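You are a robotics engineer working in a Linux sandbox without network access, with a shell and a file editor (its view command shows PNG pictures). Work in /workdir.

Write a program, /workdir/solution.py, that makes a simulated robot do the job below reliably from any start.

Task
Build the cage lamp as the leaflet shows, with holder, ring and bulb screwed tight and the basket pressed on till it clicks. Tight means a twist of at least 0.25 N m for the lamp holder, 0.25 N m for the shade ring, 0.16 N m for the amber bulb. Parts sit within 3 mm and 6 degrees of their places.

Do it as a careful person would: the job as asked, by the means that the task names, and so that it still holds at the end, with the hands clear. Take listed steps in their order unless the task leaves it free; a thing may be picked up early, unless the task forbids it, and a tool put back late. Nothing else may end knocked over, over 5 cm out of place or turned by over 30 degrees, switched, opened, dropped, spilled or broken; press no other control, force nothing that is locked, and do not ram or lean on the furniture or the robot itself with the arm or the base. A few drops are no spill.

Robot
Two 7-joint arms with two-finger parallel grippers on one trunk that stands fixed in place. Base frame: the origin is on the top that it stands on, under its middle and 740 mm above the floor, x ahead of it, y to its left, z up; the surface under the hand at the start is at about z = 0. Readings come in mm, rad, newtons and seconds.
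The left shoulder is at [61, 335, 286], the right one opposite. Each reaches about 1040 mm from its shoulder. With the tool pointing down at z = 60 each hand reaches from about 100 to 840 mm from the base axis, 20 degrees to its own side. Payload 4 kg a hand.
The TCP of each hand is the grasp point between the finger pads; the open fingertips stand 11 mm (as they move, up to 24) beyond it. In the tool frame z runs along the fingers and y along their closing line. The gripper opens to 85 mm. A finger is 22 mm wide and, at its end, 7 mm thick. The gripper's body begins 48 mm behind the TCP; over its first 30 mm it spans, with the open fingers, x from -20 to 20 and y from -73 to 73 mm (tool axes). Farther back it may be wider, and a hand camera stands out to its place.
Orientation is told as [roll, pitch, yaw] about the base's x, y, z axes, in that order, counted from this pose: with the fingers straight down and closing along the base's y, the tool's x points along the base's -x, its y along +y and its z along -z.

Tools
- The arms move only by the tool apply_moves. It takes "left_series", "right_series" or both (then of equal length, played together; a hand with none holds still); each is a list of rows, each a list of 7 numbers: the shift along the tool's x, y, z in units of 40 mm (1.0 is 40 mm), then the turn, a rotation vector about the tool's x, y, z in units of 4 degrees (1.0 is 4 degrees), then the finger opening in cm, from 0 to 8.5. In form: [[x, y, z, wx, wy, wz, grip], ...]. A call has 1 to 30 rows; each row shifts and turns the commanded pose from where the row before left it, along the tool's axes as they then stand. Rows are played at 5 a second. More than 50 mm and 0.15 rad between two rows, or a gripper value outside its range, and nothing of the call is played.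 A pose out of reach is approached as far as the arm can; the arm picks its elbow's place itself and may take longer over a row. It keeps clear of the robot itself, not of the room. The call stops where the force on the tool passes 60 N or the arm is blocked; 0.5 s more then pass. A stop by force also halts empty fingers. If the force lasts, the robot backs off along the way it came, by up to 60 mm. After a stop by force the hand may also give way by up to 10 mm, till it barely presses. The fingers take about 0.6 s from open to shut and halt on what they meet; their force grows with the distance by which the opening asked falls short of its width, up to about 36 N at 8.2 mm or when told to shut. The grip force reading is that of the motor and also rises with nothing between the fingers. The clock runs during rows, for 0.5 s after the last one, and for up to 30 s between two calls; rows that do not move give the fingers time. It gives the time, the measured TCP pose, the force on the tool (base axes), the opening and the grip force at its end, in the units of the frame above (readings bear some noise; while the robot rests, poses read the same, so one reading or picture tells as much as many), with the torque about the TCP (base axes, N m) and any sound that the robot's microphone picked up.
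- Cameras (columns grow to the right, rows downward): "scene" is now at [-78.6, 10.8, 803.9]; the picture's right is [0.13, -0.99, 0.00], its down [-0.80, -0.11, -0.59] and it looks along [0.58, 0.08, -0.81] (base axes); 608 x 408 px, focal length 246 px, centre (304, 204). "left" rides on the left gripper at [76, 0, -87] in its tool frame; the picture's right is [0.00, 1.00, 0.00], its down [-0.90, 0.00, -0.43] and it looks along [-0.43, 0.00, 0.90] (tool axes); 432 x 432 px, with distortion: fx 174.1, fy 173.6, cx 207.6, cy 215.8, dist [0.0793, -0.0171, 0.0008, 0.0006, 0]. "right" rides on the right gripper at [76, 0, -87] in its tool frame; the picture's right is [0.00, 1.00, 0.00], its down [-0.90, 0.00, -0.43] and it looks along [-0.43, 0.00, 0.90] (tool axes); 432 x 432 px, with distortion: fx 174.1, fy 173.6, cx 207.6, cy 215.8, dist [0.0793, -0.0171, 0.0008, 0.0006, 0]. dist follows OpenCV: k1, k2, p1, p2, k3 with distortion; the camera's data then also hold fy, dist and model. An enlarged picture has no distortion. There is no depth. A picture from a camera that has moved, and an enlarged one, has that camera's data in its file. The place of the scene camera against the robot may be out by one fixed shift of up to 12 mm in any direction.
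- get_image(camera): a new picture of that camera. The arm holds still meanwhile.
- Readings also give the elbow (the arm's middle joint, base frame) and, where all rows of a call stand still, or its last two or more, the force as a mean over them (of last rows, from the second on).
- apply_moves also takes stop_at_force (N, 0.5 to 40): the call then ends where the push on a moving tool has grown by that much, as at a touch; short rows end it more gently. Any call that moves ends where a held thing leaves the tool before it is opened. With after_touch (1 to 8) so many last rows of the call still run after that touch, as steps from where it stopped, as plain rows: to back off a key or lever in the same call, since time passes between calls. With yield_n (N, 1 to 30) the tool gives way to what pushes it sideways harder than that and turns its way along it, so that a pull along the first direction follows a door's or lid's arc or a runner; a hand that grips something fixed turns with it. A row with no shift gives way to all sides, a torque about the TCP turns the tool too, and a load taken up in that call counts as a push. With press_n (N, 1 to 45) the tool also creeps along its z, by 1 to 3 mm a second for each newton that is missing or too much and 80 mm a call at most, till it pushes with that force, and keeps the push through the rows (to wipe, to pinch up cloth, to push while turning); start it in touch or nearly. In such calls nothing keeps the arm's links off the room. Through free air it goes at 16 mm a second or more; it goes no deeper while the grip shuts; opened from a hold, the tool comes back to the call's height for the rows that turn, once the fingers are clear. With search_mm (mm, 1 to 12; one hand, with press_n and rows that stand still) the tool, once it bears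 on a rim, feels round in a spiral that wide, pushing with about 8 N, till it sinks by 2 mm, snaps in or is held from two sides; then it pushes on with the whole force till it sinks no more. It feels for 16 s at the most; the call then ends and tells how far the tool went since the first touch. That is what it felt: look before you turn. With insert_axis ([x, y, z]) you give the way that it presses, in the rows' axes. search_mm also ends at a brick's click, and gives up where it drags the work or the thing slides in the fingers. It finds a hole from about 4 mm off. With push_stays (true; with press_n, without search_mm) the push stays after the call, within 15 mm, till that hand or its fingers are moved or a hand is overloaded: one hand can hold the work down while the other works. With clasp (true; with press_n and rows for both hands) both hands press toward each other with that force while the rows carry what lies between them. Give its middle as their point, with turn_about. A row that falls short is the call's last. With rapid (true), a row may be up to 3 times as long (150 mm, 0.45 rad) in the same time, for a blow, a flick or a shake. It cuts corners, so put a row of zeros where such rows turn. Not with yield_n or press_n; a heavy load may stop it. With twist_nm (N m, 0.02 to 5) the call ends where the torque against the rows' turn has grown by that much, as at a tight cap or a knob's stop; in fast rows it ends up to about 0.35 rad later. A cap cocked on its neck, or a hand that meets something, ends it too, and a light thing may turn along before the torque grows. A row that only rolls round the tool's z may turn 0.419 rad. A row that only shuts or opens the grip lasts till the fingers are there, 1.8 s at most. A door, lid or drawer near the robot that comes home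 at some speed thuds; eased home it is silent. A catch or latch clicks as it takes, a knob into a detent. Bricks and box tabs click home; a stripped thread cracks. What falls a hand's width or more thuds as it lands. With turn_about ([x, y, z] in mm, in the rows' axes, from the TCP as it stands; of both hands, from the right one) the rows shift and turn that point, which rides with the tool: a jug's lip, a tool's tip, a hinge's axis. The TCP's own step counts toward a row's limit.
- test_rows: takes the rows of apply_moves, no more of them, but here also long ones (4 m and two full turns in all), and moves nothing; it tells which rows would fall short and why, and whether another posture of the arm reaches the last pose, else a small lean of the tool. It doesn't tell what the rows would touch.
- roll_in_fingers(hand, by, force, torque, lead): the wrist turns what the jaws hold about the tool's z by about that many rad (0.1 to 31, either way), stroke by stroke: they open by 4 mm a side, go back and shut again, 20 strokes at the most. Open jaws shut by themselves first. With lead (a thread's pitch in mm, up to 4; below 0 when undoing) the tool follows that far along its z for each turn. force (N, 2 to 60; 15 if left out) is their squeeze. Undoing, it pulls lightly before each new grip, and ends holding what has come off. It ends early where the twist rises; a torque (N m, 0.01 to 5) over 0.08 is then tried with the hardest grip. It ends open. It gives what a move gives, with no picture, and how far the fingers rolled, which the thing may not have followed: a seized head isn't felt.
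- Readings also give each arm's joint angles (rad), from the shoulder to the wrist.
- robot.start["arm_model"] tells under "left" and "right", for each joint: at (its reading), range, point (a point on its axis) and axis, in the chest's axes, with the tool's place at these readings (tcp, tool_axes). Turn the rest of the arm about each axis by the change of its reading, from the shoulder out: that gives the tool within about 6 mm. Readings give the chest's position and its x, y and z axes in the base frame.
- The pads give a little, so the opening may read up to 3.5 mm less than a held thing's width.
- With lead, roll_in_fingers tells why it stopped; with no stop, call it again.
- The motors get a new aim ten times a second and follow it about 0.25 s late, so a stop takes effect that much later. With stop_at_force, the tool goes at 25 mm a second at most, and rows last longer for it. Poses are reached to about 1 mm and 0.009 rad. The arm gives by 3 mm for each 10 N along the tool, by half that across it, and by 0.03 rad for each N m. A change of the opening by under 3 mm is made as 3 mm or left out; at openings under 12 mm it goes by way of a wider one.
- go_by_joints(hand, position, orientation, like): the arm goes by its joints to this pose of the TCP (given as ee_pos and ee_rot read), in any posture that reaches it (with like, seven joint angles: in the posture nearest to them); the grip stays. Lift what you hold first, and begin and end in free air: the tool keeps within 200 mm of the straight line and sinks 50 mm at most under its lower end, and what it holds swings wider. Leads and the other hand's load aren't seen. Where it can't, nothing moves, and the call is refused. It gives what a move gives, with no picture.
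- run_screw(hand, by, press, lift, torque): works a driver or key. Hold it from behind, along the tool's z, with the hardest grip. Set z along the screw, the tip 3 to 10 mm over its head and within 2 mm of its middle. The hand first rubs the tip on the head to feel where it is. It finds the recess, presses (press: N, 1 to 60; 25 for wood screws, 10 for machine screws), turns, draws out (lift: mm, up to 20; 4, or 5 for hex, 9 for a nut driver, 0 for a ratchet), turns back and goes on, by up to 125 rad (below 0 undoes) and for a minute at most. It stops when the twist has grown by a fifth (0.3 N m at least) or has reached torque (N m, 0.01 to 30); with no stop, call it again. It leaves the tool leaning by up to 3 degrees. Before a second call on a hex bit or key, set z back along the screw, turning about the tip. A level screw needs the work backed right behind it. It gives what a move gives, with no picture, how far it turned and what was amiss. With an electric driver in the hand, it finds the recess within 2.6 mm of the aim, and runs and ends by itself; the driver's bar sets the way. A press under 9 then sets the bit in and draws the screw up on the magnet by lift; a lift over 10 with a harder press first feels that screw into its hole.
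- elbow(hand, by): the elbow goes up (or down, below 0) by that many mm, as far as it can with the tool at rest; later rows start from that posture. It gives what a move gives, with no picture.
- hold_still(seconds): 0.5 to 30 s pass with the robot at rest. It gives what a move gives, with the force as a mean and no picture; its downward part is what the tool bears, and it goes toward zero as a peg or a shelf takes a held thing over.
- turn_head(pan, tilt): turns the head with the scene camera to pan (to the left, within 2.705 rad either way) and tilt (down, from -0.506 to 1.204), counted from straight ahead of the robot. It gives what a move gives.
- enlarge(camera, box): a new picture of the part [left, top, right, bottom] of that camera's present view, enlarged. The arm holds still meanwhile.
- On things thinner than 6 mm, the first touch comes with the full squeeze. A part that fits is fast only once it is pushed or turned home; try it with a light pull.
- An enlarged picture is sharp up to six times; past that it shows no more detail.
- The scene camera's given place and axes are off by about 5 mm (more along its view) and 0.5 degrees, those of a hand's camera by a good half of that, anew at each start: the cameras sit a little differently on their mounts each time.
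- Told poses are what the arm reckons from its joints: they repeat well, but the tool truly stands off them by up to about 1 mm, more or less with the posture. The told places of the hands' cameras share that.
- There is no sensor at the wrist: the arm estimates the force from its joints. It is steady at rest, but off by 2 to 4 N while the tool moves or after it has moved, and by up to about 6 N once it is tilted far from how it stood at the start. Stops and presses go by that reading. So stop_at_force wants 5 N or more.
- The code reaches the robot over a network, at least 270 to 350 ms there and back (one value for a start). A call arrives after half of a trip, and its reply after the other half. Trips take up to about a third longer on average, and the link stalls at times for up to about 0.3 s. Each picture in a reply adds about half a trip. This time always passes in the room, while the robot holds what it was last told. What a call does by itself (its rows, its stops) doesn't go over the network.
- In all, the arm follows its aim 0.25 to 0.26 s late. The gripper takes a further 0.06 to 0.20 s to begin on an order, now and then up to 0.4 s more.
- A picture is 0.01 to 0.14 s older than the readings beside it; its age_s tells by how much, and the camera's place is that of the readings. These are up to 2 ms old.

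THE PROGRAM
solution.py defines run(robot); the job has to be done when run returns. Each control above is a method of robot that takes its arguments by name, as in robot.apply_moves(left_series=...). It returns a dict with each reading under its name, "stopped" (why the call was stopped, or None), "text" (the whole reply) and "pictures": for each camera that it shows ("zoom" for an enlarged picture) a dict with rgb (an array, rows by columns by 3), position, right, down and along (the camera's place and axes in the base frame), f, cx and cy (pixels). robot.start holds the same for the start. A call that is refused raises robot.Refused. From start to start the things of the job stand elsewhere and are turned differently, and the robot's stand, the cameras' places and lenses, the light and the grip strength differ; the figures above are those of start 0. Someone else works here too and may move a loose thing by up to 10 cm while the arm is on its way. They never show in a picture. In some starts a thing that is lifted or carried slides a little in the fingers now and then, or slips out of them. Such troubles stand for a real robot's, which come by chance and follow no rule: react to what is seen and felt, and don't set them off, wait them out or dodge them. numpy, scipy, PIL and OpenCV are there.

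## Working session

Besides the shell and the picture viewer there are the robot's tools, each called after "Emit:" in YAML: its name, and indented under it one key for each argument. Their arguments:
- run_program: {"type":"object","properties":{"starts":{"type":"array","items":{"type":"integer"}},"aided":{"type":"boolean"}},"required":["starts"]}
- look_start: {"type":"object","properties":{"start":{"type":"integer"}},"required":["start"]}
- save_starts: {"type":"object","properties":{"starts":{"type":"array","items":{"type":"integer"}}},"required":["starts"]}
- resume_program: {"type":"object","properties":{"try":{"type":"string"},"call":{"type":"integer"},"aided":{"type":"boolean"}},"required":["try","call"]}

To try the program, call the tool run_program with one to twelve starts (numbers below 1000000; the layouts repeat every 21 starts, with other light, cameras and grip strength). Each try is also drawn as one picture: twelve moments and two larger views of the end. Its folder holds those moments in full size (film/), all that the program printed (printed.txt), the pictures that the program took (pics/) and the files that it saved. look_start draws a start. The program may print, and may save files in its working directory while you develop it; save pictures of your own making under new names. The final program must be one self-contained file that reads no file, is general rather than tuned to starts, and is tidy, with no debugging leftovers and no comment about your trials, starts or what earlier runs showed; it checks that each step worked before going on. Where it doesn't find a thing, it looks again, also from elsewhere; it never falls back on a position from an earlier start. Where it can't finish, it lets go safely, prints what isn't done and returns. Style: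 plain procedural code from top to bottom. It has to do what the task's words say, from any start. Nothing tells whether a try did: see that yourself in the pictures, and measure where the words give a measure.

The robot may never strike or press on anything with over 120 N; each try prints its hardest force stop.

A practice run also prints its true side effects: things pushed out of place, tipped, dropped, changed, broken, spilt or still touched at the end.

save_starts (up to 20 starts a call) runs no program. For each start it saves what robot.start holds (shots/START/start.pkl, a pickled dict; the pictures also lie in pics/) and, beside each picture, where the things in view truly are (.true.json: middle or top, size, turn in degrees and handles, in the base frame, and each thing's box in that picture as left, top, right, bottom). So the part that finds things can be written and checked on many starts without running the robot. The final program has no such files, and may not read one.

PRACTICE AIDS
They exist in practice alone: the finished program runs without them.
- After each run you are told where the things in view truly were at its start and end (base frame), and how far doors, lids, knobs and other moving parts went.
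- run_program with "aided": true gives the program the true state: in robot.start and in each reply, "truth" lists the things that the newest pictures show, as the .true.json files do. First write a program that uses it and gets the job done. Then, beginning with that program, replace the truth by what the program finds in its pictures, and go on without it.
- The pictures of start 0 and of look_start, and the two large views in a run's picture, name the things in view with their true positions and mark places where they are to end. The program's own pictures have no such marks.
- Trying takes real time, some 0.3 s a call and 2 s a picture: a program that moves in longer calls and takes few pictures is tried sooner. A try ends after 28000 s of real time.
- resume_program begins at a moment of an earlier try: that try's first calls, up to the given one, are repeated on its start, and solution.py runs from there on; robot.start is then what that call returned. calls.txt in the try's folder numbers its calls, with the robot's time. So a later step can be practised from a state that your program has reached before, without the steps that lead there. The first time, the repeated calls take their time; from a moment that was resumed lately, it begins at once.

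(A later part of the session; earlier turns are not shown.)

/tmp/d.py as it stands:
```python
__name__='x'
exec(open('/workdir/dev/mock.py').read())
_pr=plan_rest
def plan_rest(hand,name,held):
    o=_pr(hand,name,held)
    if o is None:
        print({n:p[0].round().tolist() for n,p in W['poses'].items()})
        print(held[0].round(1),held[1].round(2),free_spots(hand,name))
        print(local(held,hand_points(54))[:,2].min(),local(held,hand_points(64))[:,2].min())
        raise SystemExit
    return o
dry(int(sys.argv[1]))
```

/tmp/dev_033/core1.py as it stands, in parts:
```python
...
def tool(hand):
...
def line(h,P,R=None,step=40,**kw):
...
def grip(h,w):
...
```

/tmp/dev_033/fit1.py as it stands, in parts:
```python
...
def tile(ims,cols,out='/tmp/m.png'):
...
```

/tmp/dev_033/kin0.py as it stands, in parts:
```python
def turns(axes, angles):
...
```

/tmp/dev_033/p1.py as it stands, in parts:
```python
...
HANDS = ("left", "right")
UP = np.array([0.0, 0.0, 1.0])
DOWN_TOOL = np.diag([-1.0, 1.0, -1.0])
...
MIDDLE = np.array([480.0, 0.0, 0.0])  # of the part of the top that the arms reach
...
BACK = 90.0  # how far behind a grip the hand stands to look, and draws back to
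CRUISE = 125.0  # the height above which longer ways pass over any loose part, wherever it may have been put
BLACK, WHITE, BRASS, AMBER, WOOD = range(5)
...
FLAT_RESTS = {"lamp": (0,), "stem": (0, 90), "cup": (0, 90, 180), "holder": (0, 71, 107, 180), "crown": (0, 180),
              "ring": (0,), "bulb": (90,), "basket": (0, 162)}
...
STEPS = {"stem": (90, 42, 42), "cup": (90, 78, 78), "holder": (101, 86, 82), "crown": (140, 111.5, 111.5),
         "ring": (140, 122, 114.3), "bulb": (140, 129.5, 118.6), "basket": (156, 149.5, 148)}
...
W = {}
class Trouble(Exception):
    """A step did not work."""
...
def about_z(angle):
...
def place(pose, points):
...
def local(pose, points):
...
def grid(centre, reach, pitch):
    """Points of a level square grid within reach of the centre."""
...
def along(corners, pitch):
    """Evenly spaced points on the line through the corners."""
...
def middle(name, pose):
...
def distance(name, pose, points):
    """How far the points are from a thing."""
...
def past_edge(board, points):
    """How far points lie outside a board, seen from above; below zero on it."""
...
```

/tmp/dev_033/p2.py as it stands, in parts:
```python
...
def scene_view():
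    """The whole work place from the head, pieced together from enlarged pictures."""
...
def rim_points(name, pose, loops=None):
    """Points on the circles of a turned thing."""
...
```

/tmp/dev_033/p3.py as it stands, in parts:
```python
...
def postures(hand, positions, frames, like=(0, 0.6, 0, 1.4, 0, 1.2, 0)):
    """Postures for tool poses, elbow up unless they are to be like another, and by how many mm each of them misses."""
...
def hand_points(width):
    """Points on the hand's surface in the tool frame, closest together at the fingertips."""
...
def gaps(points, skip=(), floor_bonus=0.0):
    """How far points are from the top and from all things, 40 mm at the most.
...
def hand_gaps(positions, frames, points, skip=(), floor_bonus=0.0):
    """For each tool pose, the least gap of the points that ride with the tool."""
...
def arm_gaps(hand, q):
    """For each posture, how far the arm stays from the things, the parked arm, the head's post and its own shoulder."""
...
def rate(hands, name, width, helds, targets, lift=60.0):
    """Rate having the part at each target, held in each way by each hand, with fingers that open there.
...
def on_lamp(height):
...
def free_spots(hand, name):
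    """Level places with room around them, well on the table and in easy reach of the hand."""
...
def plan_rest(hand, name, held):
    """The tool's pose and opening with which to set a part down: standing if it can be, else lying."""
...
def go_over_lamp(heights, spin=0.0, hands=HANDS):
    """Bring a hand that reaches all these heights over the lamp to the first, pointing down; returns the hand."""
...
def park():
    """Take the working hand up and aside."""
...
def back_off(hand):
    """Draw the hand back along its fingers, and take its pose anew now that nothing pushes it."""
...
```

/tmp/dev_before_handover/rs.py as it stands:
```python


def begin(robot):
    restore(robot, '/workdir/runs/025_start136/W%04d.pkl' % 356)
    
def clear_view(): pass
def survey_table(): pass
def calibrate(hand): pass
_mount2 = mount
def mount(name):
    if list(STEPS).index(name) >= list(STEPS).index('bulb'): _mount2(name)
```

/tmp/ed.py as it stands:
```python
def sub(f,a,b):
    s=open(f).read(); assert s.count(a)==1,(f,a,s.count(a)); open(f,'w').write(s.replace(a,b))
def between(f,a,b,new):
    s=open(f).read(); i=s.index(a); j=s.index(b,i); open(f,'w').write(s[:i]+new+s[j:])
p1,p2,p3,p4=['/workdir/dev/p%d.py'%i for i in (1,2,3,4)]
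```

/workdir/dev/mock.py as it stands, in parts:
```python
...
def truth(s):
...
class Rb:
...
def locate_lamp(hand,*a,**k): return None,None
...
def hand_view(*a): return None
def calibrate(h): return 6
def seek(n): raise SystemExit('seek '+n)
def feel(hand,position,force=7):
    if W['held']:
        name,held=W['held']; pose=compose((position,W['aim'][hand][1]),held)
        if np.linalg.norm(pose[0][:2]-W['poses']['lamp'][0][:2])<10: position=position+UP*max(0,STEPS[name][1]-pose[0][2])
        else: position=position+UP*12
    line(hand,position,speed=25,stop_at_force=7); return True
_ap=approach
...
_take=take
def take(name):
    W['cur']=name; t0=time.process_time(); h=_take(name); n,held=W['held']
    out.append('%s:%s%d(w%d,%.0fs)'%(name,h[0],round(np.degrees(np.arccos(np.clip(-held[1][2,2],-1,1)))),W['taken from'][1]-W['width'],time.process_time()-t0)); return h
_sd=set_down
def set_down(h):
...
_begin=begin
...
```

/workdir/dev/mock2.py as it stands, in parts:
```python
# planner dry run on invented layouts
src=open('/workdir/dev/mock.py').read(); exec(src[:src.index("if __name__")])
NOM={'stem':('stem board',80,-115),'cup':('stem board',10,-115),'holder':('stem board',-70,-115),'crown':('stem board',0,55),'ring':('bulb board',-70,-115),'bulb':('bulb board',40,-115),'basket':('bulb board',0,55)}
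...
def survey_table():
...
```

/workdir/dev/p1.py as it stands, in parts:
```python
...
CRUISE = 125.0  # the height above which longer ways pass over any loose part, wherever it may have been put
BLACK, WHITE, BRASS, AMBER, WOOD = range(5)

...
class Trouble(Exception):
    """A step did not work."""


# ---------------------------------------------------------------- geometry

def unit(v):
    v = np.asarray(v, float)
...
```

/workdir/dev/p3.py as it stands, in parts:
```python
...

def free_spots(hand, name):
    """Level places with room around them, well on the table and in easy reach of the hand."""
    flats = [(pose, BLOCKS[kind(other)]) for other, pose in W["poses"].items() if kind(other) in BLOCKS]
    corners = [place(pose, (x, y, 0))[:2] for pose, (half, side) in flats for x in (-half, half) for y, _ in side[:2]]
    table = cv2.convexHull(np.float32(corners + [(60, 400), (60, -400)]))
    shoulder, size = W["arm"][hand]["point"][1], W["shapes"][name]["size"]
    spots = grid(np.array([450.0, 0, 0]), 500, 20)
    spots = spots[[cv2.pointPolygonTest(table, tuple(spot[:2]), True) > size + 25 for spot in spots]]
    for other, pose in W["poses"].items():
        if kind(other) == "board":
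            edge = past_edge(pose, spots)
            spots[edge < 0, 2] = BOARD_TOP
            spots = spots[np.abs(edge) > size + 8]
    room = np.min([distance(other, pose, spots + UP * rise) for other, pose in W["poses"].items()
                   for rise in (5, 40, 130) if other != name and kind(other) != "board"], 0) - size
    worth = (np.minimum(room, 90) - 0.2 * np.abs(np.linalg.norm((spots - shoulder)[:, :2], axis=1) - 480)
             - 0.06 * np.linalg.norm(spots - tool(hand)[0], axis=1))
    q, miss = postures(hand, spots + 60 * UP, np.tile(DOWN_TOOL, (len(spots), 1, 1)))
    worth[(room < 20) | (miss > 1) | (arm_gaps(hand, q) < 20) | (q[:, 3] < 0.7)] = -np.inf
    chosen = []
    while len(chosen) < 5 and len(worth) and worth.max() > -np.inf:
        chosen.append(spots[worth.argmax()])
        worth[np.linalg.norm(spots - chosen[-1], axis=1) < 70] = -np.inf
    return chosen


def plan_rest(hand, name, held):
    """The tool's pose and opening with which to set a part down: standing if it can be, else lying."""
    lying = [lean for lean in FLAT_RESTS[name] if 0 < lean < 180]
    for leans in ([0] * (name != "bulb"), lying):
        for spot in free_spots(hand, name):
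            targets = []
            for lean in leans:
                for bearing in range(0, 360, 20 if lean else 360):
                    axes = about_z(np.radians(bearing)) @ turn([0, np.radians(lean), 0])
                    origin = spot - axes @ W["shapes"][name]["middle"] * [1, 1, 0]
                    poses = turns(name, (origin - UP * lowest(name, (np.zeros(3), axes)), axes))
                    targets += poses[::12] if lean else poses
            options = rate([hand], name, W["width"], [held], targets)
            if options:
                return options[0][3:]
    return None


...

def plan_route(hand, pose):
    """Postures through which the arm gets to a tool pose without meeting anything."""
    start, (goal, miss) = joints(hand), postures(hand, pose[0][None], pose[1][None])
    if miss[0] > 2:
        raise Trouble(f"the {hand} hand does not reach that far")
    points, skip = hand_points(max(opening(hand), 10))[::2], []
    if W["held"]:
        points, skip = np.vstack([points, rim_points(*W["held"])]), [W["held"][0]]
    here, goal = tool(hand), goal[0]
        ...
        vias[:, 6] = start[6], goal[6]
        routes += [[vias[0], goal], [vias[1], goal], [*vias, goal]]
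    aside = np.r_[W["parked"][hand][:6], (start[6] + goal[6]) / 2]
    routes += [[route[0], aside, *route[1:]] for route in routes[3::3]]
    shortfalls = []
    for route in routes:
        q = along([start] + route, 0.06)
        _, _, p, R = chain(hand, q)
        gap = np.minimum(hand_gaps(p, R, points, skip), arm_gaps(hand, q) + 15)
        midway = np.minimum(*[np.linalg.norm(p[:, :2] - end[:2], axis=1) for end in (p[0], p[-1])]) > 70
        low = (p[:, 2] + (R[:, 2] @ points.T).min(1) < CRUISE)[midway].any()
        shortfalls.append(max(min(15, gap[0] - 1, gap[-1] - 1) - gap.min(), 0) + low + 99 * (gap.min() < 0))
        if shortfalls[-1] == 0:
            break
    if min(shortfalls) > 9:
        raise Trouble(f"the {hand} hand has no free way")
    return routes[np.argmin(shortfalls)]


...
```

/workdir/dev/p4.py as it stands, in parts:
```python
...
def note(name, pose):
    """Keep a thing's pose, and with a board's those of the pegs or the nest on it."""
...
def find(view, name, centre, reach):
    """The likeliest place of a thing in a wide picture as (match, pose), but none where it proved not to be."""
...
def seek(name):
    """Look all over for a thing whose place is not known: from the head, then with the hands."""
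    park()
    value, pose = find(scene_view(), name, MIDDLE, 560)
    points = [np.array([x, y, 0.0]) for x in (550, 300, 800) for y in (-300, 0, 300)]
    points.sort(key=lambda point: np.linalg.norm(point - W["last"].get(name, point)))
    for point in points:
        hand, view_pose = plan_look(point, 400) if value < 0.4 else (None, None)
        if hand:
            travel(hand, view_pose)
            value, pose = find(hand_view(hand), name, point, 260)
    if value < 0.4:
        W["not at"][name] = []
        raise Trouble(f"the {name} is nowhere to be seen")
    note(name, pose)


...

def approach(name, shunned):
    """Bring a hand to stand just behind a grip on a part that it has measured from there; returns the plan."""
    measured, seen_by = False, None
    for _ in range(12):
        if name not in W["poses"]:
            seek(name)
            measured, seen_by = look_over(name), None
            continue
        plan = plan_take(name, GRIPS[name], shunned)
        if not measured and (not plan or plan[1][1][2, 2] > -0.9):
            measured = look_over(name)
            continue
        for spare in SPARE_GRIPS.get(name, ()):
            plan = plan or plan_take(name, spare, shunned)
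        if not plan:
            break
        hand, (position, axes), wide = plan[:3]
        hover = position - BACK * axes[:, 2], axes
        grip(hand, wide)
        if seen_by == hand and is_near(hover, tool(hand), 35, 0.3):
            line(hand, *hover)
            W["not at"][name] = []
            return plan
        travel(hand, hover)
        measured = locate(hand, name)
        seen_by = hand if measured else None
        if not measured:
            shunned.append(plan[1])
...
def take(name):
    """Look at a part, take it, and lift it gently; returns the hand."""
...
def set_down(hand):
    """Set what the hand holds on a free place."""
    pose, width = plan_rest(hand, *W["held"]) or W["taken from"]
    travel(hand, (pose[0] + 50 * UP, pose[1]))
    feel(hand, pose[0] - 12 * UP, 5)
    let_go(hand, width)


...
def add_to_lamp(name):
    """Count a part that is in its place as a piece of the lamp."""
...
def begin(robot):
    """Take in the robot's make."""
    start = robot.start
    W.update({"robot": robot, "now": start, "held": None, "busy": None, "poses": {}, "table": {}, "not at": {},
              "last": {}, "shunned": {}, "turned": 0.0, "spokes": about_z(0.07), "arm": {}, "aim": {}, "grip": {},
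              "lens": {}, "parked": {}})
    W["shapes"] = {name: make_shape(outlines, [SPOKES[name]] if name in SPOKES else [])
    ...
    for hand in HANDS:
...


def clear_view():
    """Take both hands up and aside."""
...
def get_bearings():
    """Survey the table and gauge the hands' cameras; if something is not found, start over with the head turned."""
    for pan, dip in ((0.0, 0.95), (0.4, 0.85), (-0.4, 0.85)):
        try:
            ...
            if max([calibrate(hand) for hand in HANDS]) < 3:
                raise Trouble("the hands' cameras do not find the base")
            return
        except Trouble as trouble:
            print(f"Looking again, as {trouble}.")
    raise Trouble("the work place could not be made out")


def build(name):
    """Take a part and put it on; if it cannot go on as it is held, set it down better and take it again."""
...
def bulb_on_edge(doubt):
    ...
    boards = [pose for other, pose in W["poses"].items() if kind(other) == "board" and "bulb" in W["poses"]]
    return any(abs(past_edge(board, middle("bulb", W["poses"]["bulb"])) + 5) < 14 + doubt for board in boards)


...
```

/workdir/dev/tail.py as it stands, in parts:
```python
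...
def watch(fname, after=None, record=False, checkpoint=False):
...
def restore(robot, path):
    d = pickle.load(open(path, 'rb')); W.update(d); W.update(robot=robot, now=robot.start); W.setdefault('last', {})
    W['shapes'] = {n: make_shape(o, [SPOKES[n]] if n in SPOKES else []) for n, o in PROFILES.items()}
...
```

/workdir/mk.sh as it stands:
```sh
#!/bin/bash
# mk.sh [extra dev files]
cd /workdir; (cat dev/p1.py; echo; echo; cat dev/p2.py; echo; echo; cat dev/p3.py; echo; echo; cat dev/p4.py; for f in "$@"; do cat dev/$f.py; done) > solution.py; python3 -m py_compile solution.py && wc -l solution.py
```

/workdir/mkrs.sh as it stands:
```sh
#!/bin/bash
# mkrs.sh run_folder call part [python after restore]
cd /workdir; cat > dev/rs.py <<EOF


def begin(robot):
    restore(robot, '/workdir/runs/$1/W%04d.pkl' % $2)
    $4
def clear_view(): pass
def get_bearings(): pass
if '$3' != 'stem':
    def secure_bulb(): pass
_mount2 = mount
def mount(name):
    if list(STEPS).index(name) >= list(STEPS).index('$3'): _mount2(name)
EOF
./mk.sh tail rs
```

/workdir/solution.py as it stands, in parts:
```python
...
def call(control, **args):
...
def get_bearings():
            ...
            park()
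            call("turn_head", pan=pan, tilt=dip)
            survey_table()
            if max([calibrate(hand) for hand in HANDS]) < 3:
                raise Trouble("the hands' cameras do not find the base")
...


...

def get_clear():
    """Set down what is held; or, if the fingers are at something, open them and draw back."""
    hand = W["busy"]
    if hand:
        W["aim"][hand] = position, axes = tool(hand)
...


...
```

View /workdir/runs/034_start242/film.png

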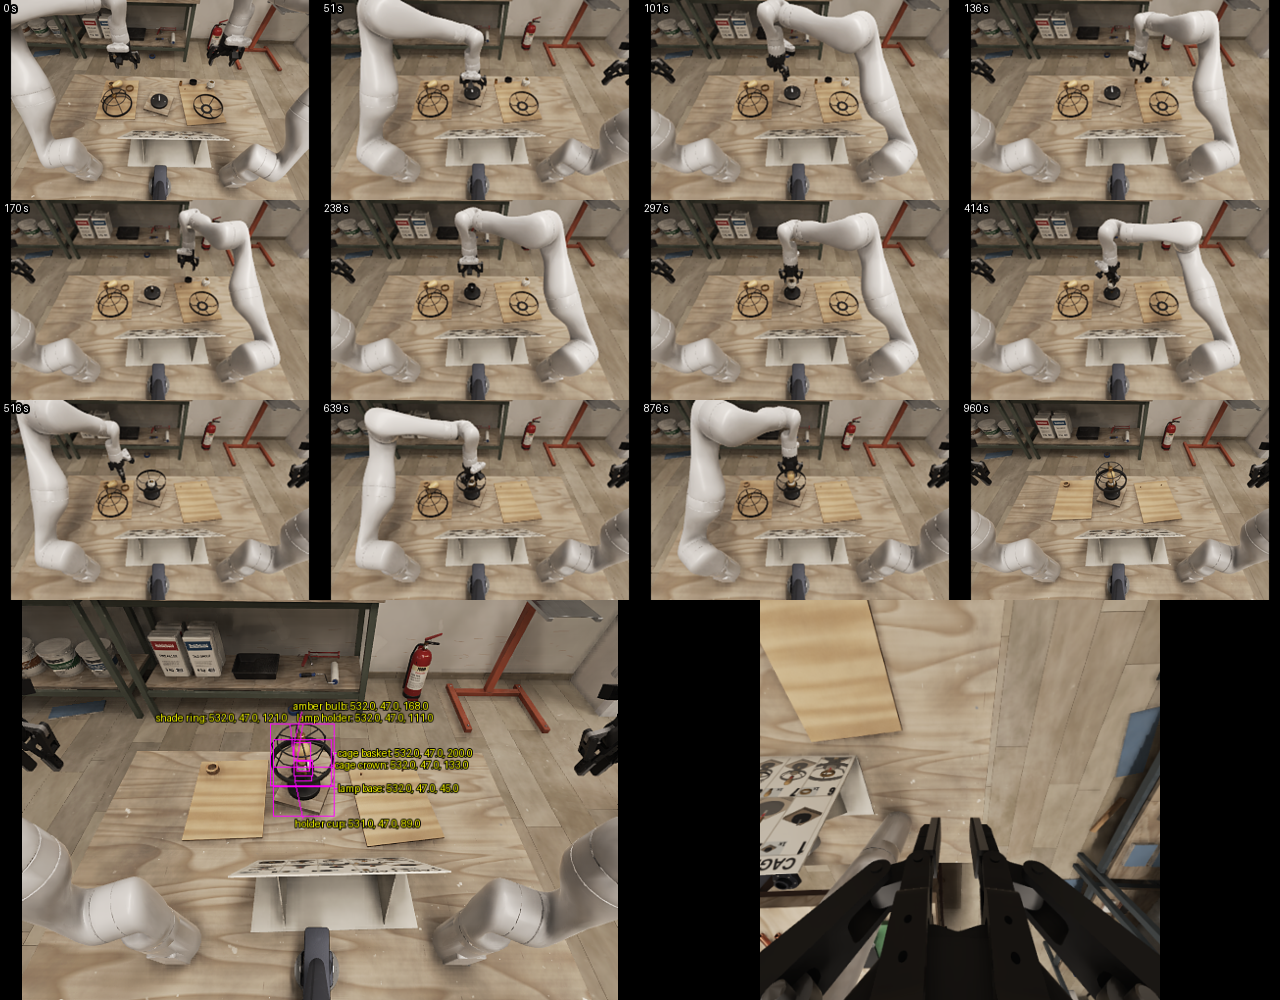

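```bash
cd /workdir; cat > /tmp/e2.py <<'EOF'
exec(open('/tmp/ed.py').read())
sub(p3,'''        gap = np.minimum(hand_gaps(p, R, points, skip), arm_gaps(hand, q) + 15)
        midway = np.minimum(*[np.linalg.norm(p[:, :2] - end[:2], axis=1) for end in (p[0], p[-1])]) > 70
        low = (p[:, 2] + (R[:, 2] @ points.T).min(1) < CRUISE)[midway].any()
        shortfalls.append(max(min(15, gap[0] - 1, gap[-1] - 1) - gap.min(), 0) + low + 99 * (gap.min() < 0))
''','''        midway = np.minimum(*[np.linalg.norm(p[:, :2] - end[:2], axis=1) for end in (p[0], p[-1])]) > 70
        low = (p[:, 2] + (R[:, 2] @ points.T).min(1) < CRUISE)[midway].any()
        shortfalls.append(low + max(shortfall(hand_gaps(p, R, points, skip)), shortfall(arm_gaps(hand, q) + 15)))
''')
sub(p3,'''def plan_route(hand, pose):''','''def shortfall(gap):
    """By how much the gaps along a way fall short; leaving a tight place is no fault, getting into one a grave one."""
    return max(min(15, gap[0] - 1, gap[-1] - 1) - gap.min(), 0) + 99 * (gap.min() < min(0, gap[0] - 2))


def plan_route(hand, pose):''')
EOF
python3 /tmp/e2.py; ./mkrs.sh 032_start195 499 basket "W['poses']['lamp']=(np.array([404.,62,0]),about_z(np.radians(86))); W['busy']='left'; W['aim']={h:tool(h) for h in HANDS}; W['grip']['left']=55.; log(joints('left'),tool('left')[0],W['now']['left_elbow'],arm_gaps('left',joints('left')),arm_points('left',joints('left')).round())"
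```

```text
1861 solution.py
```

Emit:
resume_program:
  try: "034_start237"
  call: 524
  aided: true

```text
start 237: the program ran to its end; ended at 1115 s after 32 calls; force stops 0; side effects: none; picture: runs/035_start237/film.png
truly, at the start (base frame, mm): lamp base middle [492.0, 22.0, 45.0], turned 93.0 degrees; brass stem middle [576.0, -82.0, 10.0], turned -1.0 degrees; holder cup middle [660.0, -257.0, 21.0], turned 30.0 degrees; cage crown middle [473.0, -297.0, 30.0], turned 95.0 degrees; lamp holder middle [617.0, -342.0, 38.0], turned -11.0 degrees; shade ring middle [680.0, 164.0, 11.0], turned -41.0 degrees; amber bulb middle [654.0, 271.0, 32.0], turned 160.0 degrees; cage basket middle [459.0, 349.0, 61.0], turned -31.0 degrees; lamp stem board middle [511.0, -228.0, 11.0], turned 90.0 degrees; lamp bulb board middle [515.0, 282.0, 14.0], turned 78.0 degrees; cage lamp leaflet middle [197.0, -47.0, 133.0], turned 93.0 degrees
truly, at the end (base frame, mm): lamp base middle [404.0, 62.0, 45.0], turned 86.0 degrees; brass stem middle [404.0, 63.0, 60.0], turned -34.0 degrees; holder cup middle [404.0, 63.0, 89.0], turned 98.0 degrees; cage crown middle [405.0, 62.0, 133.0], turned 143.0 degrees; lamp holder middle [404.0, 62.0, 111.0], turned -13.0 degrees; shade ring middle [404.0, 62.0, 121.0], turned -138.0 degrees; amber bulb middle [404.0, 62.0, 168.0], turned 35.0 degrees; cage basket middle [405.0, 62.0, 200.0], turned -96.0 degrees
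The lamp is built.
```

```bash
cd /workdir; head -40 runs/035_start237/log.txt | cut -c1-260; grep -n "def shortfall" -A4 dev/p3.py
```

```text
[ 1.491  0.646  1.468  1.552 -0.646  1.527 -0.71 ] [404.8  62.6 290.2] [92.1, 73.0, 618.0] [-27.75930747] [[[ 70. 292. 336.]
  [ 74. 248. 392.]
  [ 78. 205. 448.]
  [ 83. 161. 505.]
  [ 87. 117. 561.]
  [ 92.  73. 618.]
  [139.  72. 615.]
  [192.  70. 612.]
  [246.  69. 609.]
  [299.  67. 606.]
  [352.  65. 603.]
  [406.  64. 599.]
  [405.  64. 562.]
  [405.  64. 520.]
  [405.  63. 477.]
  [405.  63. 435.]
  [405.  63. 392.]
  [405.  63. 350.]]]
> mount basket call 499
> take basket call 499
> plan_take basket call 499
= plan_take basket  left [451.7, 351.2, 119.8] z[0.0, 0.0, -1.0] w44/24 lean0
  500 t1015 apply l 1 [404.8, 62.6, 290.2] [0.1, -0.2, -140.1] F [0.1, -0.5, -0.7] Mz -0.14 w 44.4 0.0  E [92.0, 73.0, 618.0]  
  501 t1020 go_by l  [452.0, 351.6, 210.0] [-0.1, 0.2, 179.9] F [0.2, -1.4, -1.0] Mz -0.09 w 44.4 0.1 [-0.04, 0.3, 0.02, 1.83, -0.0, 1.0, 0.06] E [185.0, 341.0, 687.0]  
> measure basket False call 503
= measure basket False  1.12 o[462.9, 349.3, 12.0] m[462.3, 349.3, 64.0] t0.6 h-151
= locate left basket R001_locate True o[462.9, 349.3, 12.0] m[462.3, 349.3, 64.0] t0.6 h-151 TRUE basket [459.0, 349.0, 61.0] y-31.0 t0
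> plan_take basket call 503
= plan_take basket  left [461.6, 349.2, 127.3] z[0.01, 0.0, -1.0] w44/24 lean0
  504 t1045 go_by l  [460.9, 349.2, 217.6] [0.3, 0.8, -150.7] F [-0.4, 0.0, -1.0] Mz -0.35 w 44.4 0.1 [-0.04, 0.3, 0.01, 1.8, -0.0, 1.02, -0.46] E [186.0, 341.0, 687.0]  
> measure basket False call 506
= measure basket False  1.07 o[462.4, 351.2, 12.1] m[461.8, 350.9, 64.1] t0.7 h-151
= locate left basket R002_locate True o[462.4, 351.2, 12.1] m[461.8, 350.9, 64.1] t0.7 h-151 TRUE basket [459.0, 349.0, 61.0] y-31.0 t0
> plan_take basket call 506
= plan_take basket  left [461.2, 350.5, 127.4] z[0.01, 0.01, -1.0] w44/24 lean0
  507 t1071 apply l 1 [460.6, 350.2, 217.5] [0.3, 0.7, -151.3] F [-0.4, -0.2, -0.6] Mz -0.48 w 44.4 0.0  E [186.0, 341.0, 687.0]  
  508 t1073 apply l 3 [459.8, 350.1, 172.2] [0.2, 0.7, -151.3] F [-0.3, 0.6, 0.2] Mz -0.15 w 44.4 0.1  E [211.0, 342.0, 678.0]  
  509 t1076 apply l 10 [460.9, 350.3, 127.6] [0.2, 0.7, -151.3] F [1.2, -0.6, 0.7] Mz -0.03 w 44.4 0.1 [-0.04, 0.45, 0.01, 1.94, -0.0, 0.74, -0.44] E [241.0, 344.0, 665.0]  
= see_in_hand left basket R003_see_in_hand was [0.3, -0.4, 115.5] now [-0.2, -0.1, 115.5] d0.1 world o[462.0, 350.7, 12.1] m[461.5, 350.5, 64.1] t0.7 h29 TRUE basket [459.0, 349.0, 61.0] y-31.0 t0
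  511 t1079 apply l 1 [461.1, 350.3, 127.9] [0.3, 0.7, -151.3] F [1.1, -0.1, 0.7] Mz -0.02 w 22.8 28.2  E [241.0, 344.0, 666.0]  
272:def shortfall(gap):
273-    """By how much the gaps along a way fall short; leaving a tight place is no fault, getting into one a grave one."""
274-    return max(min(15, gap[0] - 1, gap[-1] - 1) - gap.min(), 0) + 99 * (gap.min() < min(0, gap[0] - 2))
275-
276-
```

```bash
cd /workdir; export OMP_NUM_THREADS=1 OPENBLAS_NUM_THREADS=1; cat > /tmp/e3.py <<'EOF'
exec(open('/tmp/ed.py').read())
sub(p1,'''    """A step did not work."""
''','''    """A step did not work."""


class Lost(Exception):
    """A part has been sought so often that trying again is of no use."""
''')
sub(p4,'''    park()
    value, pose = find(scene_view(), name, MIDDLE, 560)
''','''    W["sought"].append(name)
    if W["sought"].count(name) > 6:
        raise Lost(f"the {name} is nowhere to be found")
    park()
    value, pose = find(scene_view(), name, MIDDLE, 560)
''')
sub(p4,'''"last": {}, "shunned": {}, "turned": 0.0, "spokes": about_z(0.07), "arm": {}, "aim": {}, "grip": {},
              "lens": {}, "parked": {}})''','''"last": {}, "sought": [], "shunned": {}, "turned": 0.0, "spokes": about_z(0.07), "arm": {}, "aim": {},
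              "grip": {}, "lens": {}, "parked": {}})''')
sub(p4,'''    return any(abs(past_edge(board, middle("bulb", W["poses"]["bulb"])) + 5) < 14 + doubt for board in boards)
''','''    return any(np.abs(past_edge(board, place(W["poses"]["bulb"], [50 * UP, 75 * UP])) + 6).min() < 16 + doubt
               for board in boards)
''')
sub('/workdir/dev/tail.py',"W.setdefault('last', {})","W.setdefault('last', {}); W.setdefault('sought', [])")
EOF
python3 /tmp/e3.py; cat > /tmp/m4.py <<'EOF'
src=open('/workdir/dev/mock2.py').read(); exec(src[:src.rindex("if __name__")])
out=[]
def setup(seed):
    W.clear(); s=seed%21; r=Rb(s); _begin(r); W['T']=truth(s); W['seed']=seed; survey_table(); clear_view()
setup(76)
for n in list(STEPS)[:2]: add_to_lamp(n)
h=take('holder'); print(out,h,W['held'],W['width'],tool(h))
print('stands',local(W['held'][1],hand_points(W['width']))[:,2].min())
for hh in HANDS: print(hh,np.round(free_spots(hh,'holder')).tolist())
print(plan_rest(h,*W['held']))
for spot in free_spots(h,'holder'):
    print(len(rate([h],'holder',W['width'],[W['held'][1]],turns('holder',(spot,np.eye(3))))))
EOF
python3 /tmp/m4.py
```

```text
['holder:r30(w20,8s)'] right ('holder', (array([2.34996867e+01, 2.70156928e-04, 5.25180621e+01]), array([[ 8.66023100e-01,  7.53074257e-07, -5.00003991e-01],
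       [ 1.70573012e-06, -1.00000000e+00,  1.44824330e-06],
       [-5.00003991e-01, -2.10708402e-06, -8.66023100e-01]]))) 40 (array([ 613.50989768, -246.95975371,  110.81356583]), array([[ 0.77257794, -0.30885597,  0.55473535],
       [-0.0923684 , -0.91908824, -0.38307294],
       [ 0.62816511,  0.24471369, -0.73859584]]))
stands 31.97374141596867
left []
right []
None
```

```bash
cd /workdir; export OMP_NUM_THREADS=1 OPENBLAS_NUM_THREADS=1; cat > /tmp/e4.py <<'EOF'
exec(open('/tmp/ed.py').read())
sub(p3,'''def free_spots(hand, name):
    """Level places with room around them, well on the table and in easy reach of the hand."""''','''def free_spots(hand, name, size):
    """Level places with room for a part of this radius, well on the table and in easy reach of the hand."""''')
sub(p3,'''    shoulder, size = W["arm"][hand]["point"][1], W["shapes"][name]["size"]
    spots = grid(np.array([450.0, 0, 0]), 500, 20)
''','''    shoulder, spots = W["arm"][hand]["point"][1], grid(np.array([450.0, 0, 0]), 500, 14)
''')
sub(p3,'''    lying = [lean for lean in FLAT_RESTS[name] if 0 < lean < 180]
    for leans in ([0] * (name != "bulb"), lying):
        for spot in free_spots(hand, name):
''','''    shape, lying = W["shapes"][name], [lean for lean in FLAT_RESTS[name] if 0 < lean < 180]
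    ample, scant = shape["size"], max(0.6 * shape["size"], shape["corners"][:, 0].max())
    for leans in ([0] * (name != "bulb"), lying):
        for spot in free_spots(hand, name, ample) or free_spots(hand, name, scant):
''')
sub(p3,'''origin = spot - axes @ W["shapes"][name]["middle"] * [1, 1, 0]''','''origin = spot - axes @ shape["middle"] * [1, 1, 0]''')
sub(p3,'''def shortfall(gap):''','''def plan_slide(height):
    """The shortest free shift of the base after which a hand reaches a height over it; none if one does now."""
    shifts = np.array(sorted(grid(np.zeros(3), 110, 10), key=np.linalg.norm))
    frames = np.tile(DOWN_TOOL, (len(shifts), 1, 1))
    hands = sum(postures(hand, on_lamp(height)[0] + shifts, frames)[1] < 1 for hand in HANDS)
    border = place(on_lamp(6), along(80 * np.array([(1, 1, 0), (1, -1, 0), (-1, -1, 0), (-1, 1, 0), (1, 1, 0)]), 8))
    room = np.min([gaps(border + share * shifts[:, None], ["lamp"]).min(1) for share in (0.3, 0.6, 1)], 0)
    cost = np.linalg.norm(shifts, axis=1) + np.array([999, 25, 0])[hands] + 200 * (room < 3)
    return None if hands[0] or not hands.any() else shifts[cost.argmin()]


def shortfall(gap):''')
sub(p4,'''def approach(name, shunned):''','''def make_room(name):
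    """Move the nearest loose part away from one that is hemmed in; tells whether there was any."""
    points = rim_points(name, W["poses"][name])
    gap, nearest = min([(distance(other, pose, points).min(), other) for other, pose in W["poses"].items()
                        if other in STEPS and other != name], default=(np.inf, None))
    if gap < 50:
        set_down(take(nearest, may_clear=False))
    return gap < 50


def approach(name, shunned, may_clear):''')
sub(p4,'''        if not plan:
            break
''','''        if not plan:
            if not (may_clear and make_room(name)):
                break
            measured, seen_by = False, None
            continue
''')
sub(p4,'''def take(name):
    """Look at a part, take it, and lift it gently; returns the hand."""
    hand, *plan = approach(name, W["shunned"].setdefault(name, []))''','''def take(name, may_clear=True):
    """Look at a part, take it, and lift it gently; returns the hand. Other parts may be cleared out of the way."""
    hand, *plan = approach(name, W["shunned"].setdefault(name, []), may_clear)''')
sub(p4,'''    pose, width = plan_rest(hand, *W["held"]) or W["taken from"]
''','''    rest = plan_rest(hand, *W["held"])
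    if not rest:
        W["shunned"][W["held"][0]].append(W["taken from"][0])
    pose, width = rest or W["taken from"]
''')
sub(p4,'''def get_bearings():''','''def slide_base(shift):
    """Take the bare base by its tube and slide it over the top."""
    hand = go_over_lamp([85 + BACK, 85])
    grip(hand, 40)
    locate_lamp(hand)
    line(hand, on_lamp(130)[0])
    if not feel(hand, on_lamp(85)[0]):
        grip(hand, 0)
        line(hand, W["aim"][hand][0] + shift, speed=20)
        grip(hand, 40)
    back_off(hand)
    note("lamp", (tool(hand)[0] * [1, 1, 0], W["poses"]["lamp"][1]))
    locate_lamp(hand)


def get_bearings():''')
sub(p4,'''                raise Trouble("the hands' cameras do not find the base")
            return
''','''                raise Trouble("the hands' cameras do not find the base")
            shift = plan_slide(HIGHEST)
            if shift is not None:
                slide_base(shift)
            if plan_slide(HIGHEST - 5) is not None:
                raise Trouble("the base stands too far off")
            return
''')
sub(p4,'''    """Survey the table and gauge the hands' cameras; if something is not found, start over with the head turned."""''','''    """Survey the table, gauge the hands' cameras and see to it that the base is in reach.

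    If something is not found, start over with the head turned.
    """''')
sub(p1,'''BLACK, WHITE,''','''HIGHEST = 366.0  # the height of the hand as it brings the basket over the bulb
BLACK, WHITE,''')
sub('/workdir/dev/mock.py','''def take(name):
    W['cur']=name; t0=time.process_time(); h=_take(name);''','''def take(name,**k):
    W['cur']=name; t0=time.process_time(); h=_take(name,**k);''')
sub('/workdir/dev/mock.py','''    line(hand,position,speed=25,stop_at_force=7); return True''','''    line(hand,position,speed=25,stop_at_force=7); return abs(position[2]-85)>1e-6''')
sub('/workdir/dev/mock.py','''def calibrate(h): return 6''','''def calibrate(h): return 6
_slide=slide_base
def slide_base(s): out.append('SLIDE %s'%s); _slide(s)''')
EOF
python3 /tmp/e4.py; awk 'length>120' dev/p?.py; (timeout 400 python3 dev/mock2.py 66 108 > /tmp/m2a.txt 2>&1 &) ; timeout 400 python3 dev/mock2.py 76 5 >/tmp/m2b.txt 2>&1; sleep 5; cat /tmp/m2a.txt /tmp/m2b.txt | uniq -c | cut -c1-400
```

```text
      1 The lamp is built.
      1 66 sim 655 cpu 50 holder:r75(w20,2s) -> [380, 14, 0] t0 stem:r45(w20,10s) -> [394, -112, 0] t0 stem:r0(w20,8s) cup:r0(w20,7s) holder:r0(w20,8s) crown:r0(w20,1s) ring:l0(w20,3s) bulb:l60(w10,8s) basket:l0(w20,1s)
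      1 The lamp is built.
      1 108 sim 642 cpu 46 SLIDE [-20.   0.   0.] stem:r60(w7,5s) -> [562, -336, 9] t0 stem:r0(w20,11s) cup:r0(w20,8s) holder:r0(w20,7s) crown:r0(w20,1s) ring:l0(w20,4s) bulb:l75(w20,4s) basket:l0(w20,1s)
      1 The lamp is built.
      1 76 sim 640 cpu 53 stem:l15(w20,8s) -> [380, -14, 0] t0 stem:l0(w20,8s) cup:r0(w20,5s) holder:l30(w20,8s) -> [380, -28, 0] t0 holder:l0(w20,7s) crown:l0(w20,1s) ring:l0(w20,3s) bulb:l60(w20,7s) basket:l0(w20,1s)
      1 The lamp is built.
      1 5 sim 735 cpu 70 stem:r45(w20,5s) -> [548, -154, 0] t0 stem:r0(w20,10s) cup:r15(w20,5s) -> [534, -154, 0] t0 cup:r0(w20,7s) holder:r30(w20,5s) -> [534, -154, 0] t0 holder:r0(w20,10s) crown:r0(w20,1s) ring:r15(w20,3s) -> [534, -154, 0] t0 ring:r0(w20,4s) bulb:l75(w10,4s) -> [277, -171, 32] t89 bulb:l60(w20,8s) basket:l0(w20,1s)
```

```bash
cd /workdir; python3 - <<'EOF'
exec(open('/tmp/ed.py').read())
sub(p4,'''        try:
            park()
            call("turn_head"''','''        try:
            get_clear()
            park()
            call("turn_head"''')
EOF
cat > dev/force.py <<'EOF'

watch('slide_base'); watch('make_room'); watch('plan_slide', lambda o, h: str(o))
_ps, _st = plan_slide, survey_table
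def plan_slide(h):
    p = W['poses']['lamp'][0]
    if p[0] > 530 and abs(p[1] - 12) < 8 and not DEV.get('pushed'):
        DEV['pushed'] = True; slide_base(np.array([612 - p[0], 0, 0]))
    return _ps(h)
def survey_table():
    _st(); p = W['poses']['lamp'][0]; DEV['sv'] = DEV.get('sv', 0) + 1
    t = DEV['truth']['lamp base']['centre']
    if math.dist(t[:2], (492, 22)) < 4 and DEV['sv'] < 2 or math.dist(t[:2], (491, -9)) < 4 and DEV['truth']['cage lamp leaflet']['centre'][1] < -100 and DEV['sv'] < 3: raise Trouble('forced')
EOF
./mk.sh tail force; cp solution.py /tmp/dev_036
```

```text
1921 solution.py
```

Emit:
run_program:
  starts: [253,255,259,258,247,251,256,262]
  aided: true

```text
start 253: the program ran to its end; ended at 1651 s after 588 calls; force stops 0; side effects: cl basket on the floor; picture: runs/036_start253/film.png
truly, at the start (base frame, mm): lamp base middle [538.0, 14.0, 45.0], turned -20.0 degrees; brass stem middle [515.0, -123.0, 27.0], turned -49.0 degrees; holder cup middle [601.0, -215.0, 21.0], turned 105.0 degrees; cage crown middle [440.0, -265.0, 30.0], turned -163.0 degrees; lamp holder middle [575.0, -391.0, 27.0], turned 159.0 degrees; shade ring middle [569.0, 209.0, 16.0], turned -103.0 degrees; amber bulb middle [596.0, 344.0, 29.0], turned -165.0 degrees; cage basket middle [431.0, 319.0, 61.0], turned 89.0 degrees; lamp stem board middle [510.0, -230.0, 11.0], turned 90.0 degrees; lamp bulb board middle [486.0, 318.0, 14.0], turned 89.0 degrees; cage lamp leaflet middle [190.0, 3.0, 133.0], turned 91.0 degrees
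truly, at the end (base frame, mm): lamp base middle [582.0, 2.0, 45.0], turned -17.0 degrees; brass stem middle [582.0, 2.0, 60.0], turned -67.0 degrees; holder cup middle [582.0, 2.0, 89.0], turned 145.0 degrees; cage crown middle [582.0, 3.0, 133.0], turned -142.0 degrees; lamp holder middle [582.0, 2.0, 111.0], turned 118.0 degrees; shade ring middle [582.0, 2.0, 121.0], turned -106.0 degrees; amber bulb middle [582.0, 2.0, 168.0], turned 57.0 degrees; cage basket middle [645.0, 1263.0, -688.0], turned -5.0 degrees; lamp stem board middle [510.0, -230.0, 11.0], turned 90.0 degrees; cage lamp leaflet middle [190.0, 3.0, 133.0], turned 91.0 degrees
Trying again, as the basket slipped out of the fingers.
Trying again, as the basket is nowhere to be seen.
Trying again, as the basket is nowhere to be seen.
Trying again, as the basket is nowhere to be seen.
too many seeks

start 255: the program ran to its end; ended at 1053 s after 528 calls; force stops 0; side effects: none; picture: runs/036_start255/film.png
truly, at the start (base frame, mm): lamp base middle [537.0, 13.0, 45.0], turned -152.0 degrees; brass stem middle [608.0, -155.0, 27.0], turned -150.0 degrees; holder cup middle [602.0, -242.0, 21.0], turned 45.0 degrees; cage crown middle [443.0, -263.0, 30.0], turned 94.0 degrees; lamp holder middle [617.0, -321.0, 38.0], turned 94.0 degrees; shade ring middle [640.0, 277.0, 16.0], turned 5.0 degrees; amber bulb middle [516.0, 207.0, 32.0], turned 138.0 degrees; cage basket middle [449.0, 375.0, 61.0], turned 69.0 degrees; lamp stem board middle [497.0, -259.0, 11.0], turned 94.0 degrees; lamp bulb board middle [517.0, 292.0, 14.0], turned 95.0 degrees; cage lamp leaflet middle [191.0, 0.0, 133.0], turned 94.0 degrees
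truly, at the end (base frame, mm): lamp base middle [580.0, 2.0, 45.0], turned -158.0 degrees; brass stem middle [580.0, 1.0, 60.0], turned -144.0 degrees; holder cup middle [580.0, 1.0, 89.0], turned 49.0 degrees; cage crown middle [581.0, 3.0, 133.0], turned 144.0 degrees; lamp holder middle [580.0, 2.0, 111.0], turned 118.0 degrees; shade ring middle [580.0, 2.0, 121.0], turned -59.0 degrees; amber bulb middle [580.0, 2.0, 168.0], turned 163.0 degrees; cage basket middle [581.0, 3.0, 200.0], turned -36.0 degrees
Trying again, as the fingers did not get around the cup.
The lamp is built.

start 259: the program ran to its end; ended at 1092 s after 554 calls; force stops 0; side effects: none; picture: runs/036_start259/film.png
truly, at the start (base frame, mm): lamp base middle [472.0, 48.0, 45.0], turned -57.0 degrees; brass stem middle [507.0, -262.0, 10.0], turned 44.0 degrees; holder cup middle [405.0, -259.0, 21.0], turned 42.0 degrees; cage crown middle [320.0, -127.0, 30.0], turned 36.0 degrees; lamp holder middle [356.0, -335.0, 38.0], turned 155.0 degrees; shade ring middle [709.0, 26.0, 13.0], turned -76.0 degrees; amber bulb middle [850.0, 212.0, 32.0], turned 155.0 degrees; cage basket middle [665.0, 202.0, 61.0], turned 127.0 degrees; cage lamp leaflet middle [280.0, 208.0, 133.0], turned 45.0 degrees; lamp stem board middle [320.0, -181.0, 11.0], turned 42.0 degrees
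truly, at the end (base frame, mm): lamp base middle [512.0, -37.0, 45.0], turned -72.0 degrees; brass stem middle [512.0, -38.0, 60.0], turned 65.0 degrees; holder cup middle [512.0, -38.0, 89.0], turned 73.0 degrees; cage crown middle [514.0, -37.0, 133.0], turned 47.0 degrees; lamp holder middle [512.0, -37.0, 111.0], turned -130.0 degrees; shade ring middle [512.0, -37.0, 121.0], turned -52.0 degrees; amber bulb middle [512.0, -37.0, 168.0], turned -60.0 degrees; cage basket middle [514.0, -37.0, 200.0], turned 105.0 degrees; cage lamp leaflet middle [280.0, 208.0, 133.0], turned 45.0 degrees
Trying again, as the ring slipped out of the fingers.
The lamp is built.

start 258: the program ran to its end; ended at 1116 s after 534 calls; force stops 0; side effects: none; picture: runs/036_start258/film.png
truly, at the start (base frame, mm): lamp base middle [492.0, 22.0, 45.0], turned 93.0 degrees; brass stem middle [576.0, -82.0, 10.0], turned -1.0 degrees; holder cup middle [660.0, -257.0, 21.0], turned 30.0 degrees; cage crown middle [473.0, -297.0, 30.0], turned 95.0 degrees; lamp holder middle [617.0, -342.0, 38.0], turned -11.0 degrees; shade ring middle [680.0, 164.0, 11.0], turned -41.0 degrees; amber bulb middle [654.0, 271.0, 32.0], turned 160.0 degrees; cage basket middle [459.0, 349.0, 61.0], turned -31.0 degrees; lamp stem board middle [511.0, -228.0, 11.0], turned 90.0 degrees; lamp bulb board middle [515.0, 282.0, 14.0], turned 78.0 degrees; cage lamp leaflet middle [197.0, -47.0, 133.0], turned 93.0 degrees
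truly, at the end (base frame, mm): lamp base middle [493.0, 24.0, 45.0], turned 93.0 degrees; brass stem middle [493.0, 23.0, 60.0], turned 92.0 degrees; holder cup middle [493.0, 23.0, 89.0], turned 45.0 degrees; cage crown middle [493.0, 25.0, 133.0], turned 149.0 degrees; lamp holder middle [493.0, 24.0, 111.0], turned -24.0 degrees; shade ring middle [493.0, 24.0, 121.0], turned -111.0 degrees; amber bulb middle [493.0, 24.0, 168.0], turned 49.0 degrees; cage basket middle [493.0, 25.0, 200.0], turned -91.0 degrees
Looking again, as forced.
The lamp is built.

start 247: the program ran to its end; ended at 1443 s after 713 calls; force stops 0; side effects: none; picture: runs/036_start247/film.png
truly, at the start (base frame, mm): lamp base middle [491.0, -9.0, 45.0], turned 34.0 degrees; brass stem middle [701.0, -27.0, 27.0], turned 31.0 degrees; holder cup middle [731.0, -122.0, 21.0], turned -150.0 degrees; cage crown middle [651.0, -237.0, 30.0], turned 141.0 degrees; lamp holder middle [921.0, -156.0, 27.0], turned 58.0 degrees; shade ring middle [466.0, 186.0, 16.0], turned 130.0 degrees; amber bulb middle [435.0, 267.0, 32.0], turned -71.0 degrees; cage basket middle [239.0, 263.0, 61.0], turned -37.0 degrees; cage lamp leaflet middle [279.0, -225.0, 133.0], turned 129.0 degrees; lamp bulb board middle [325.0, 185.0, 14.0], turned 131.0 degrees; lamp stem board middle [686.0, -194.0, 11.0], turned 141.0 degrees
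truly, at the end (base frame, mm): lamp base middle [492.0, -8.0, 45.0], turned 33.0 degrees; holder cup middle [492.0, -8.0, 89.0], turned -104.0 degrees; cage crown middle [492.0, -9.0, 133.0], turned 158.0 degrees; lamp holder middle [492.0, -8.0, 111.0], turned 118.0 degrees; shade ring middle [492.0, -8.0, 121.0], turned 119.0 degrees; amber bulb middle [492.0, -8.0, 168.0], turned -86.0 degrees; cage basket middle [492.0, -9.0, 200.0], turned -82.0 degrees; pipe bender lever middle [118.0, -839.0, 379.0], turned to -0.0 degrees (shut 0.0, open 80.0); cage lamp leaflet middle [279.0, -225.0, 133.0], turned 129.0 degrees
truly, parts that move: pipe bender lever turns from 0 (shut) to 80 (open) degrees: -0 at the start, -0 to -0 on the way, -0 at the end
Looking again, as forced.
Looking again, as forced.
Trying again, as the cup slipped out of the fingers.
Trying again, as the holder could not be turned the right way up.
The lamp is built.

start 251: the program ran to its end; ended at 1008 s after 496 calls; force stops 0; side effects: none; picture: runs/036_start251/film.png
truly, at the start (base frame, mm): lamp base middle [398.0, 32.0, 45.0], turned 135.0 degrees; brass stem middle [378.0, -87.0, 19.0], turned 145.0 degrees; holder cup middle [357.0, -244.0, 21.0], turned 45.0 degrees; cage crown middle [188.0, -158.0, 30.0], turned -133.0 degrees; lamp holder middle [212.0, -380.0, 26.0], turned -43.0 degrees; shade ring middle [503.0, 167.0, 16.0], turned -71.0 degrees; amber bulb middle [619.0, 2.0, 23.0], turned -35.0 degrees; cage basket middle [658.0, 293.0, 61.0], turned 58.0 degrees; lamp bulb board middle [634.0, 189.0, 14.0], turned 43.0 degrees; cage lamp leaflet middle [292.0, 283.0, 133.0], turned 50.0 degrees; lamp stem board middle [269.0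, -170.0, 11.0], turned 45.0 degrees
truly, at the end (base frame, mm): lamp base middle [398.0, 35.0, 45.0], turned 135.0 degrees; brass stem middle [399.0, 35.0, 60.0], turned 134.0 degrees; holder cup middle [399.0, 35.0, 89.0], turned 28.0 degrees; cage crown middle [397.0, 35.0, 133.0], turned -163.0 degrees; lamp holder middle [398.0, 35.0, 111.0], turned -129.0 degrees; shade ring middle [398.0, 35.0, 121.0], turned -56.0 degrees; amber bulb middle [398.0, 35.0, 168.0], turned -82.0 degrees; cage basket middle [397.0, 35.0, 200.0], turned 17.0 degrees; cage lamp leaflet middle [292.0, 283.0, 133.0], turned 50.0 degrees
The lamp is built.

start 256: the program ran to its end; ended at 1076 s after 515 calls; force stops 0; side effects: none; picture: runs/036_start256/film.png
truly, at the start (base frame, mm): lamp base middle [512.0, 31.0, 45.0], turned -50.0 degrees; brass stem middle [557.0, -93.0, 10.0], turned -2.0 degrees; holder cup middle [627.0, -216.0, 21.0], turned 166.0 degrees; cage crown middle [462.0, -274.0, 30.0], turned 71.0 degrees; lamp holder middle [652.0, -342.0, 38.0], turned 127.0 degrees; shade ring middle [638.0, 242.0, 16.0], turned -82.0 degrees; amber bulb middle [644.0, 397.0, 32.0], turned 32.0 degrees; cage basket middle [437.0, 370.0, 61.0], turned -20.0 degrees; lamp bulb board middle [492.0, 304.0, 14.0], turned 87.0 degrees; lamp stem board middle [505.0, -241.0, 11.0], turned 87.0 degrees; cage lamp leaflet middle [194.0, 36.0, 133.0], turned 90.0 degrees
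truly, at the end (base frame, mm): lamp base middle [513.0, 32.0, 45.0], turned -51.0 degrees; brass stem middle [513.0, 32.0, 60.0], turned -23.0 degrees; holder cup middle [512.0, 32.0, 89.0], turned -157.0 degrees; cage crown middle [514.0, 32.0, 133.0], turned 129.0 degrees; lamp holder middle [513.0, 32.0, 111.0], turned 121.0 degrees; shade ring middle [513.0, 32.0, 121.0], turned -137.0 degrees; amber bulb middle [513.0, 32.0, 168.0], turned -141.0 degrees; cage basket middle [514.0, 32.0, 200.0], turned -108.0 degrees
The lamp is built.

start 262: the program ran to its end; ended at 1916 s after 641 calls; force stops 0; side effects: none; picture: runs/036_start262/film.png
truly, at the start (base frame, mm): lamp base middle [439.0, 36.0, 45.0], turned -120.0 degrees; brass stem middle [475.0, -223.0, 27.0], turned -48.0 degrees; holder cup middle [425.0, -185.0, 21.0], turned 101.0 degrees; cage crown middle [273.0, -139.0, 30.0], turned 46.0 degrees; lamp holder middle [342.0, -343.0, 38.0], turned -168.0 degrees; shade ring middle [707.0, 63.0, 16.0], turned -99.0 degrees; amber bulb middle [896.0, 197.0, 32.0], turned 94.0 degrees; cage basket middle [669.0, 244.0, 61.0], turned 50.0 degrees; cage lamp leaflet middle [295.0, 234.0, 133.0], turned 49.0 degrees; lamp stem board middle [313.0, -177.0, 11.0], turned 46.0 degrees; lamp bulb board middle [711.0, 209.0, 14.0], turned 50.0 degrees
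truly, at the end (base frame, mm): lamp base middle [440.0, 36.0, 45.0], turned -120.0 degrees; brass stem middle [440.0, 37.0, 60.0], turned -35.0 degrees; holder cup middle [440.0, 37.0, 89.0], turned 95.0 degrees; cage crown middle [440.0, 37.0, 133.0], turned 58.0 degrees; lamp holder middle [440.0, 36.0, 111.0], turned -92.0 degrees; shade ring middle [440.0, 36.0, 121.0], turned -174.0 degrees; amber bulb middle [440.0, 36.0, 168.0], turned 31.0 degrees; cage basket middle [269.0, 71.0, 69.0], turned 158.0 degrees; cage lamp leaflet middle [276.0, 249.0, 133.0], turned 44.0 degrees
Trying again, as the fingers did not get around the crown.
Trying again, as the basket slipped out of the fingers.
Trying again, as the basket slipped out of the fingers.
Trying again, as the basket slipped out of the fingers.
Trying again, as the basket is nowhere to be seen.
Trying again, as the basket is nowhere to be seen.
Trying again, as the basket is nowhere to be seen.
too many seeks
```

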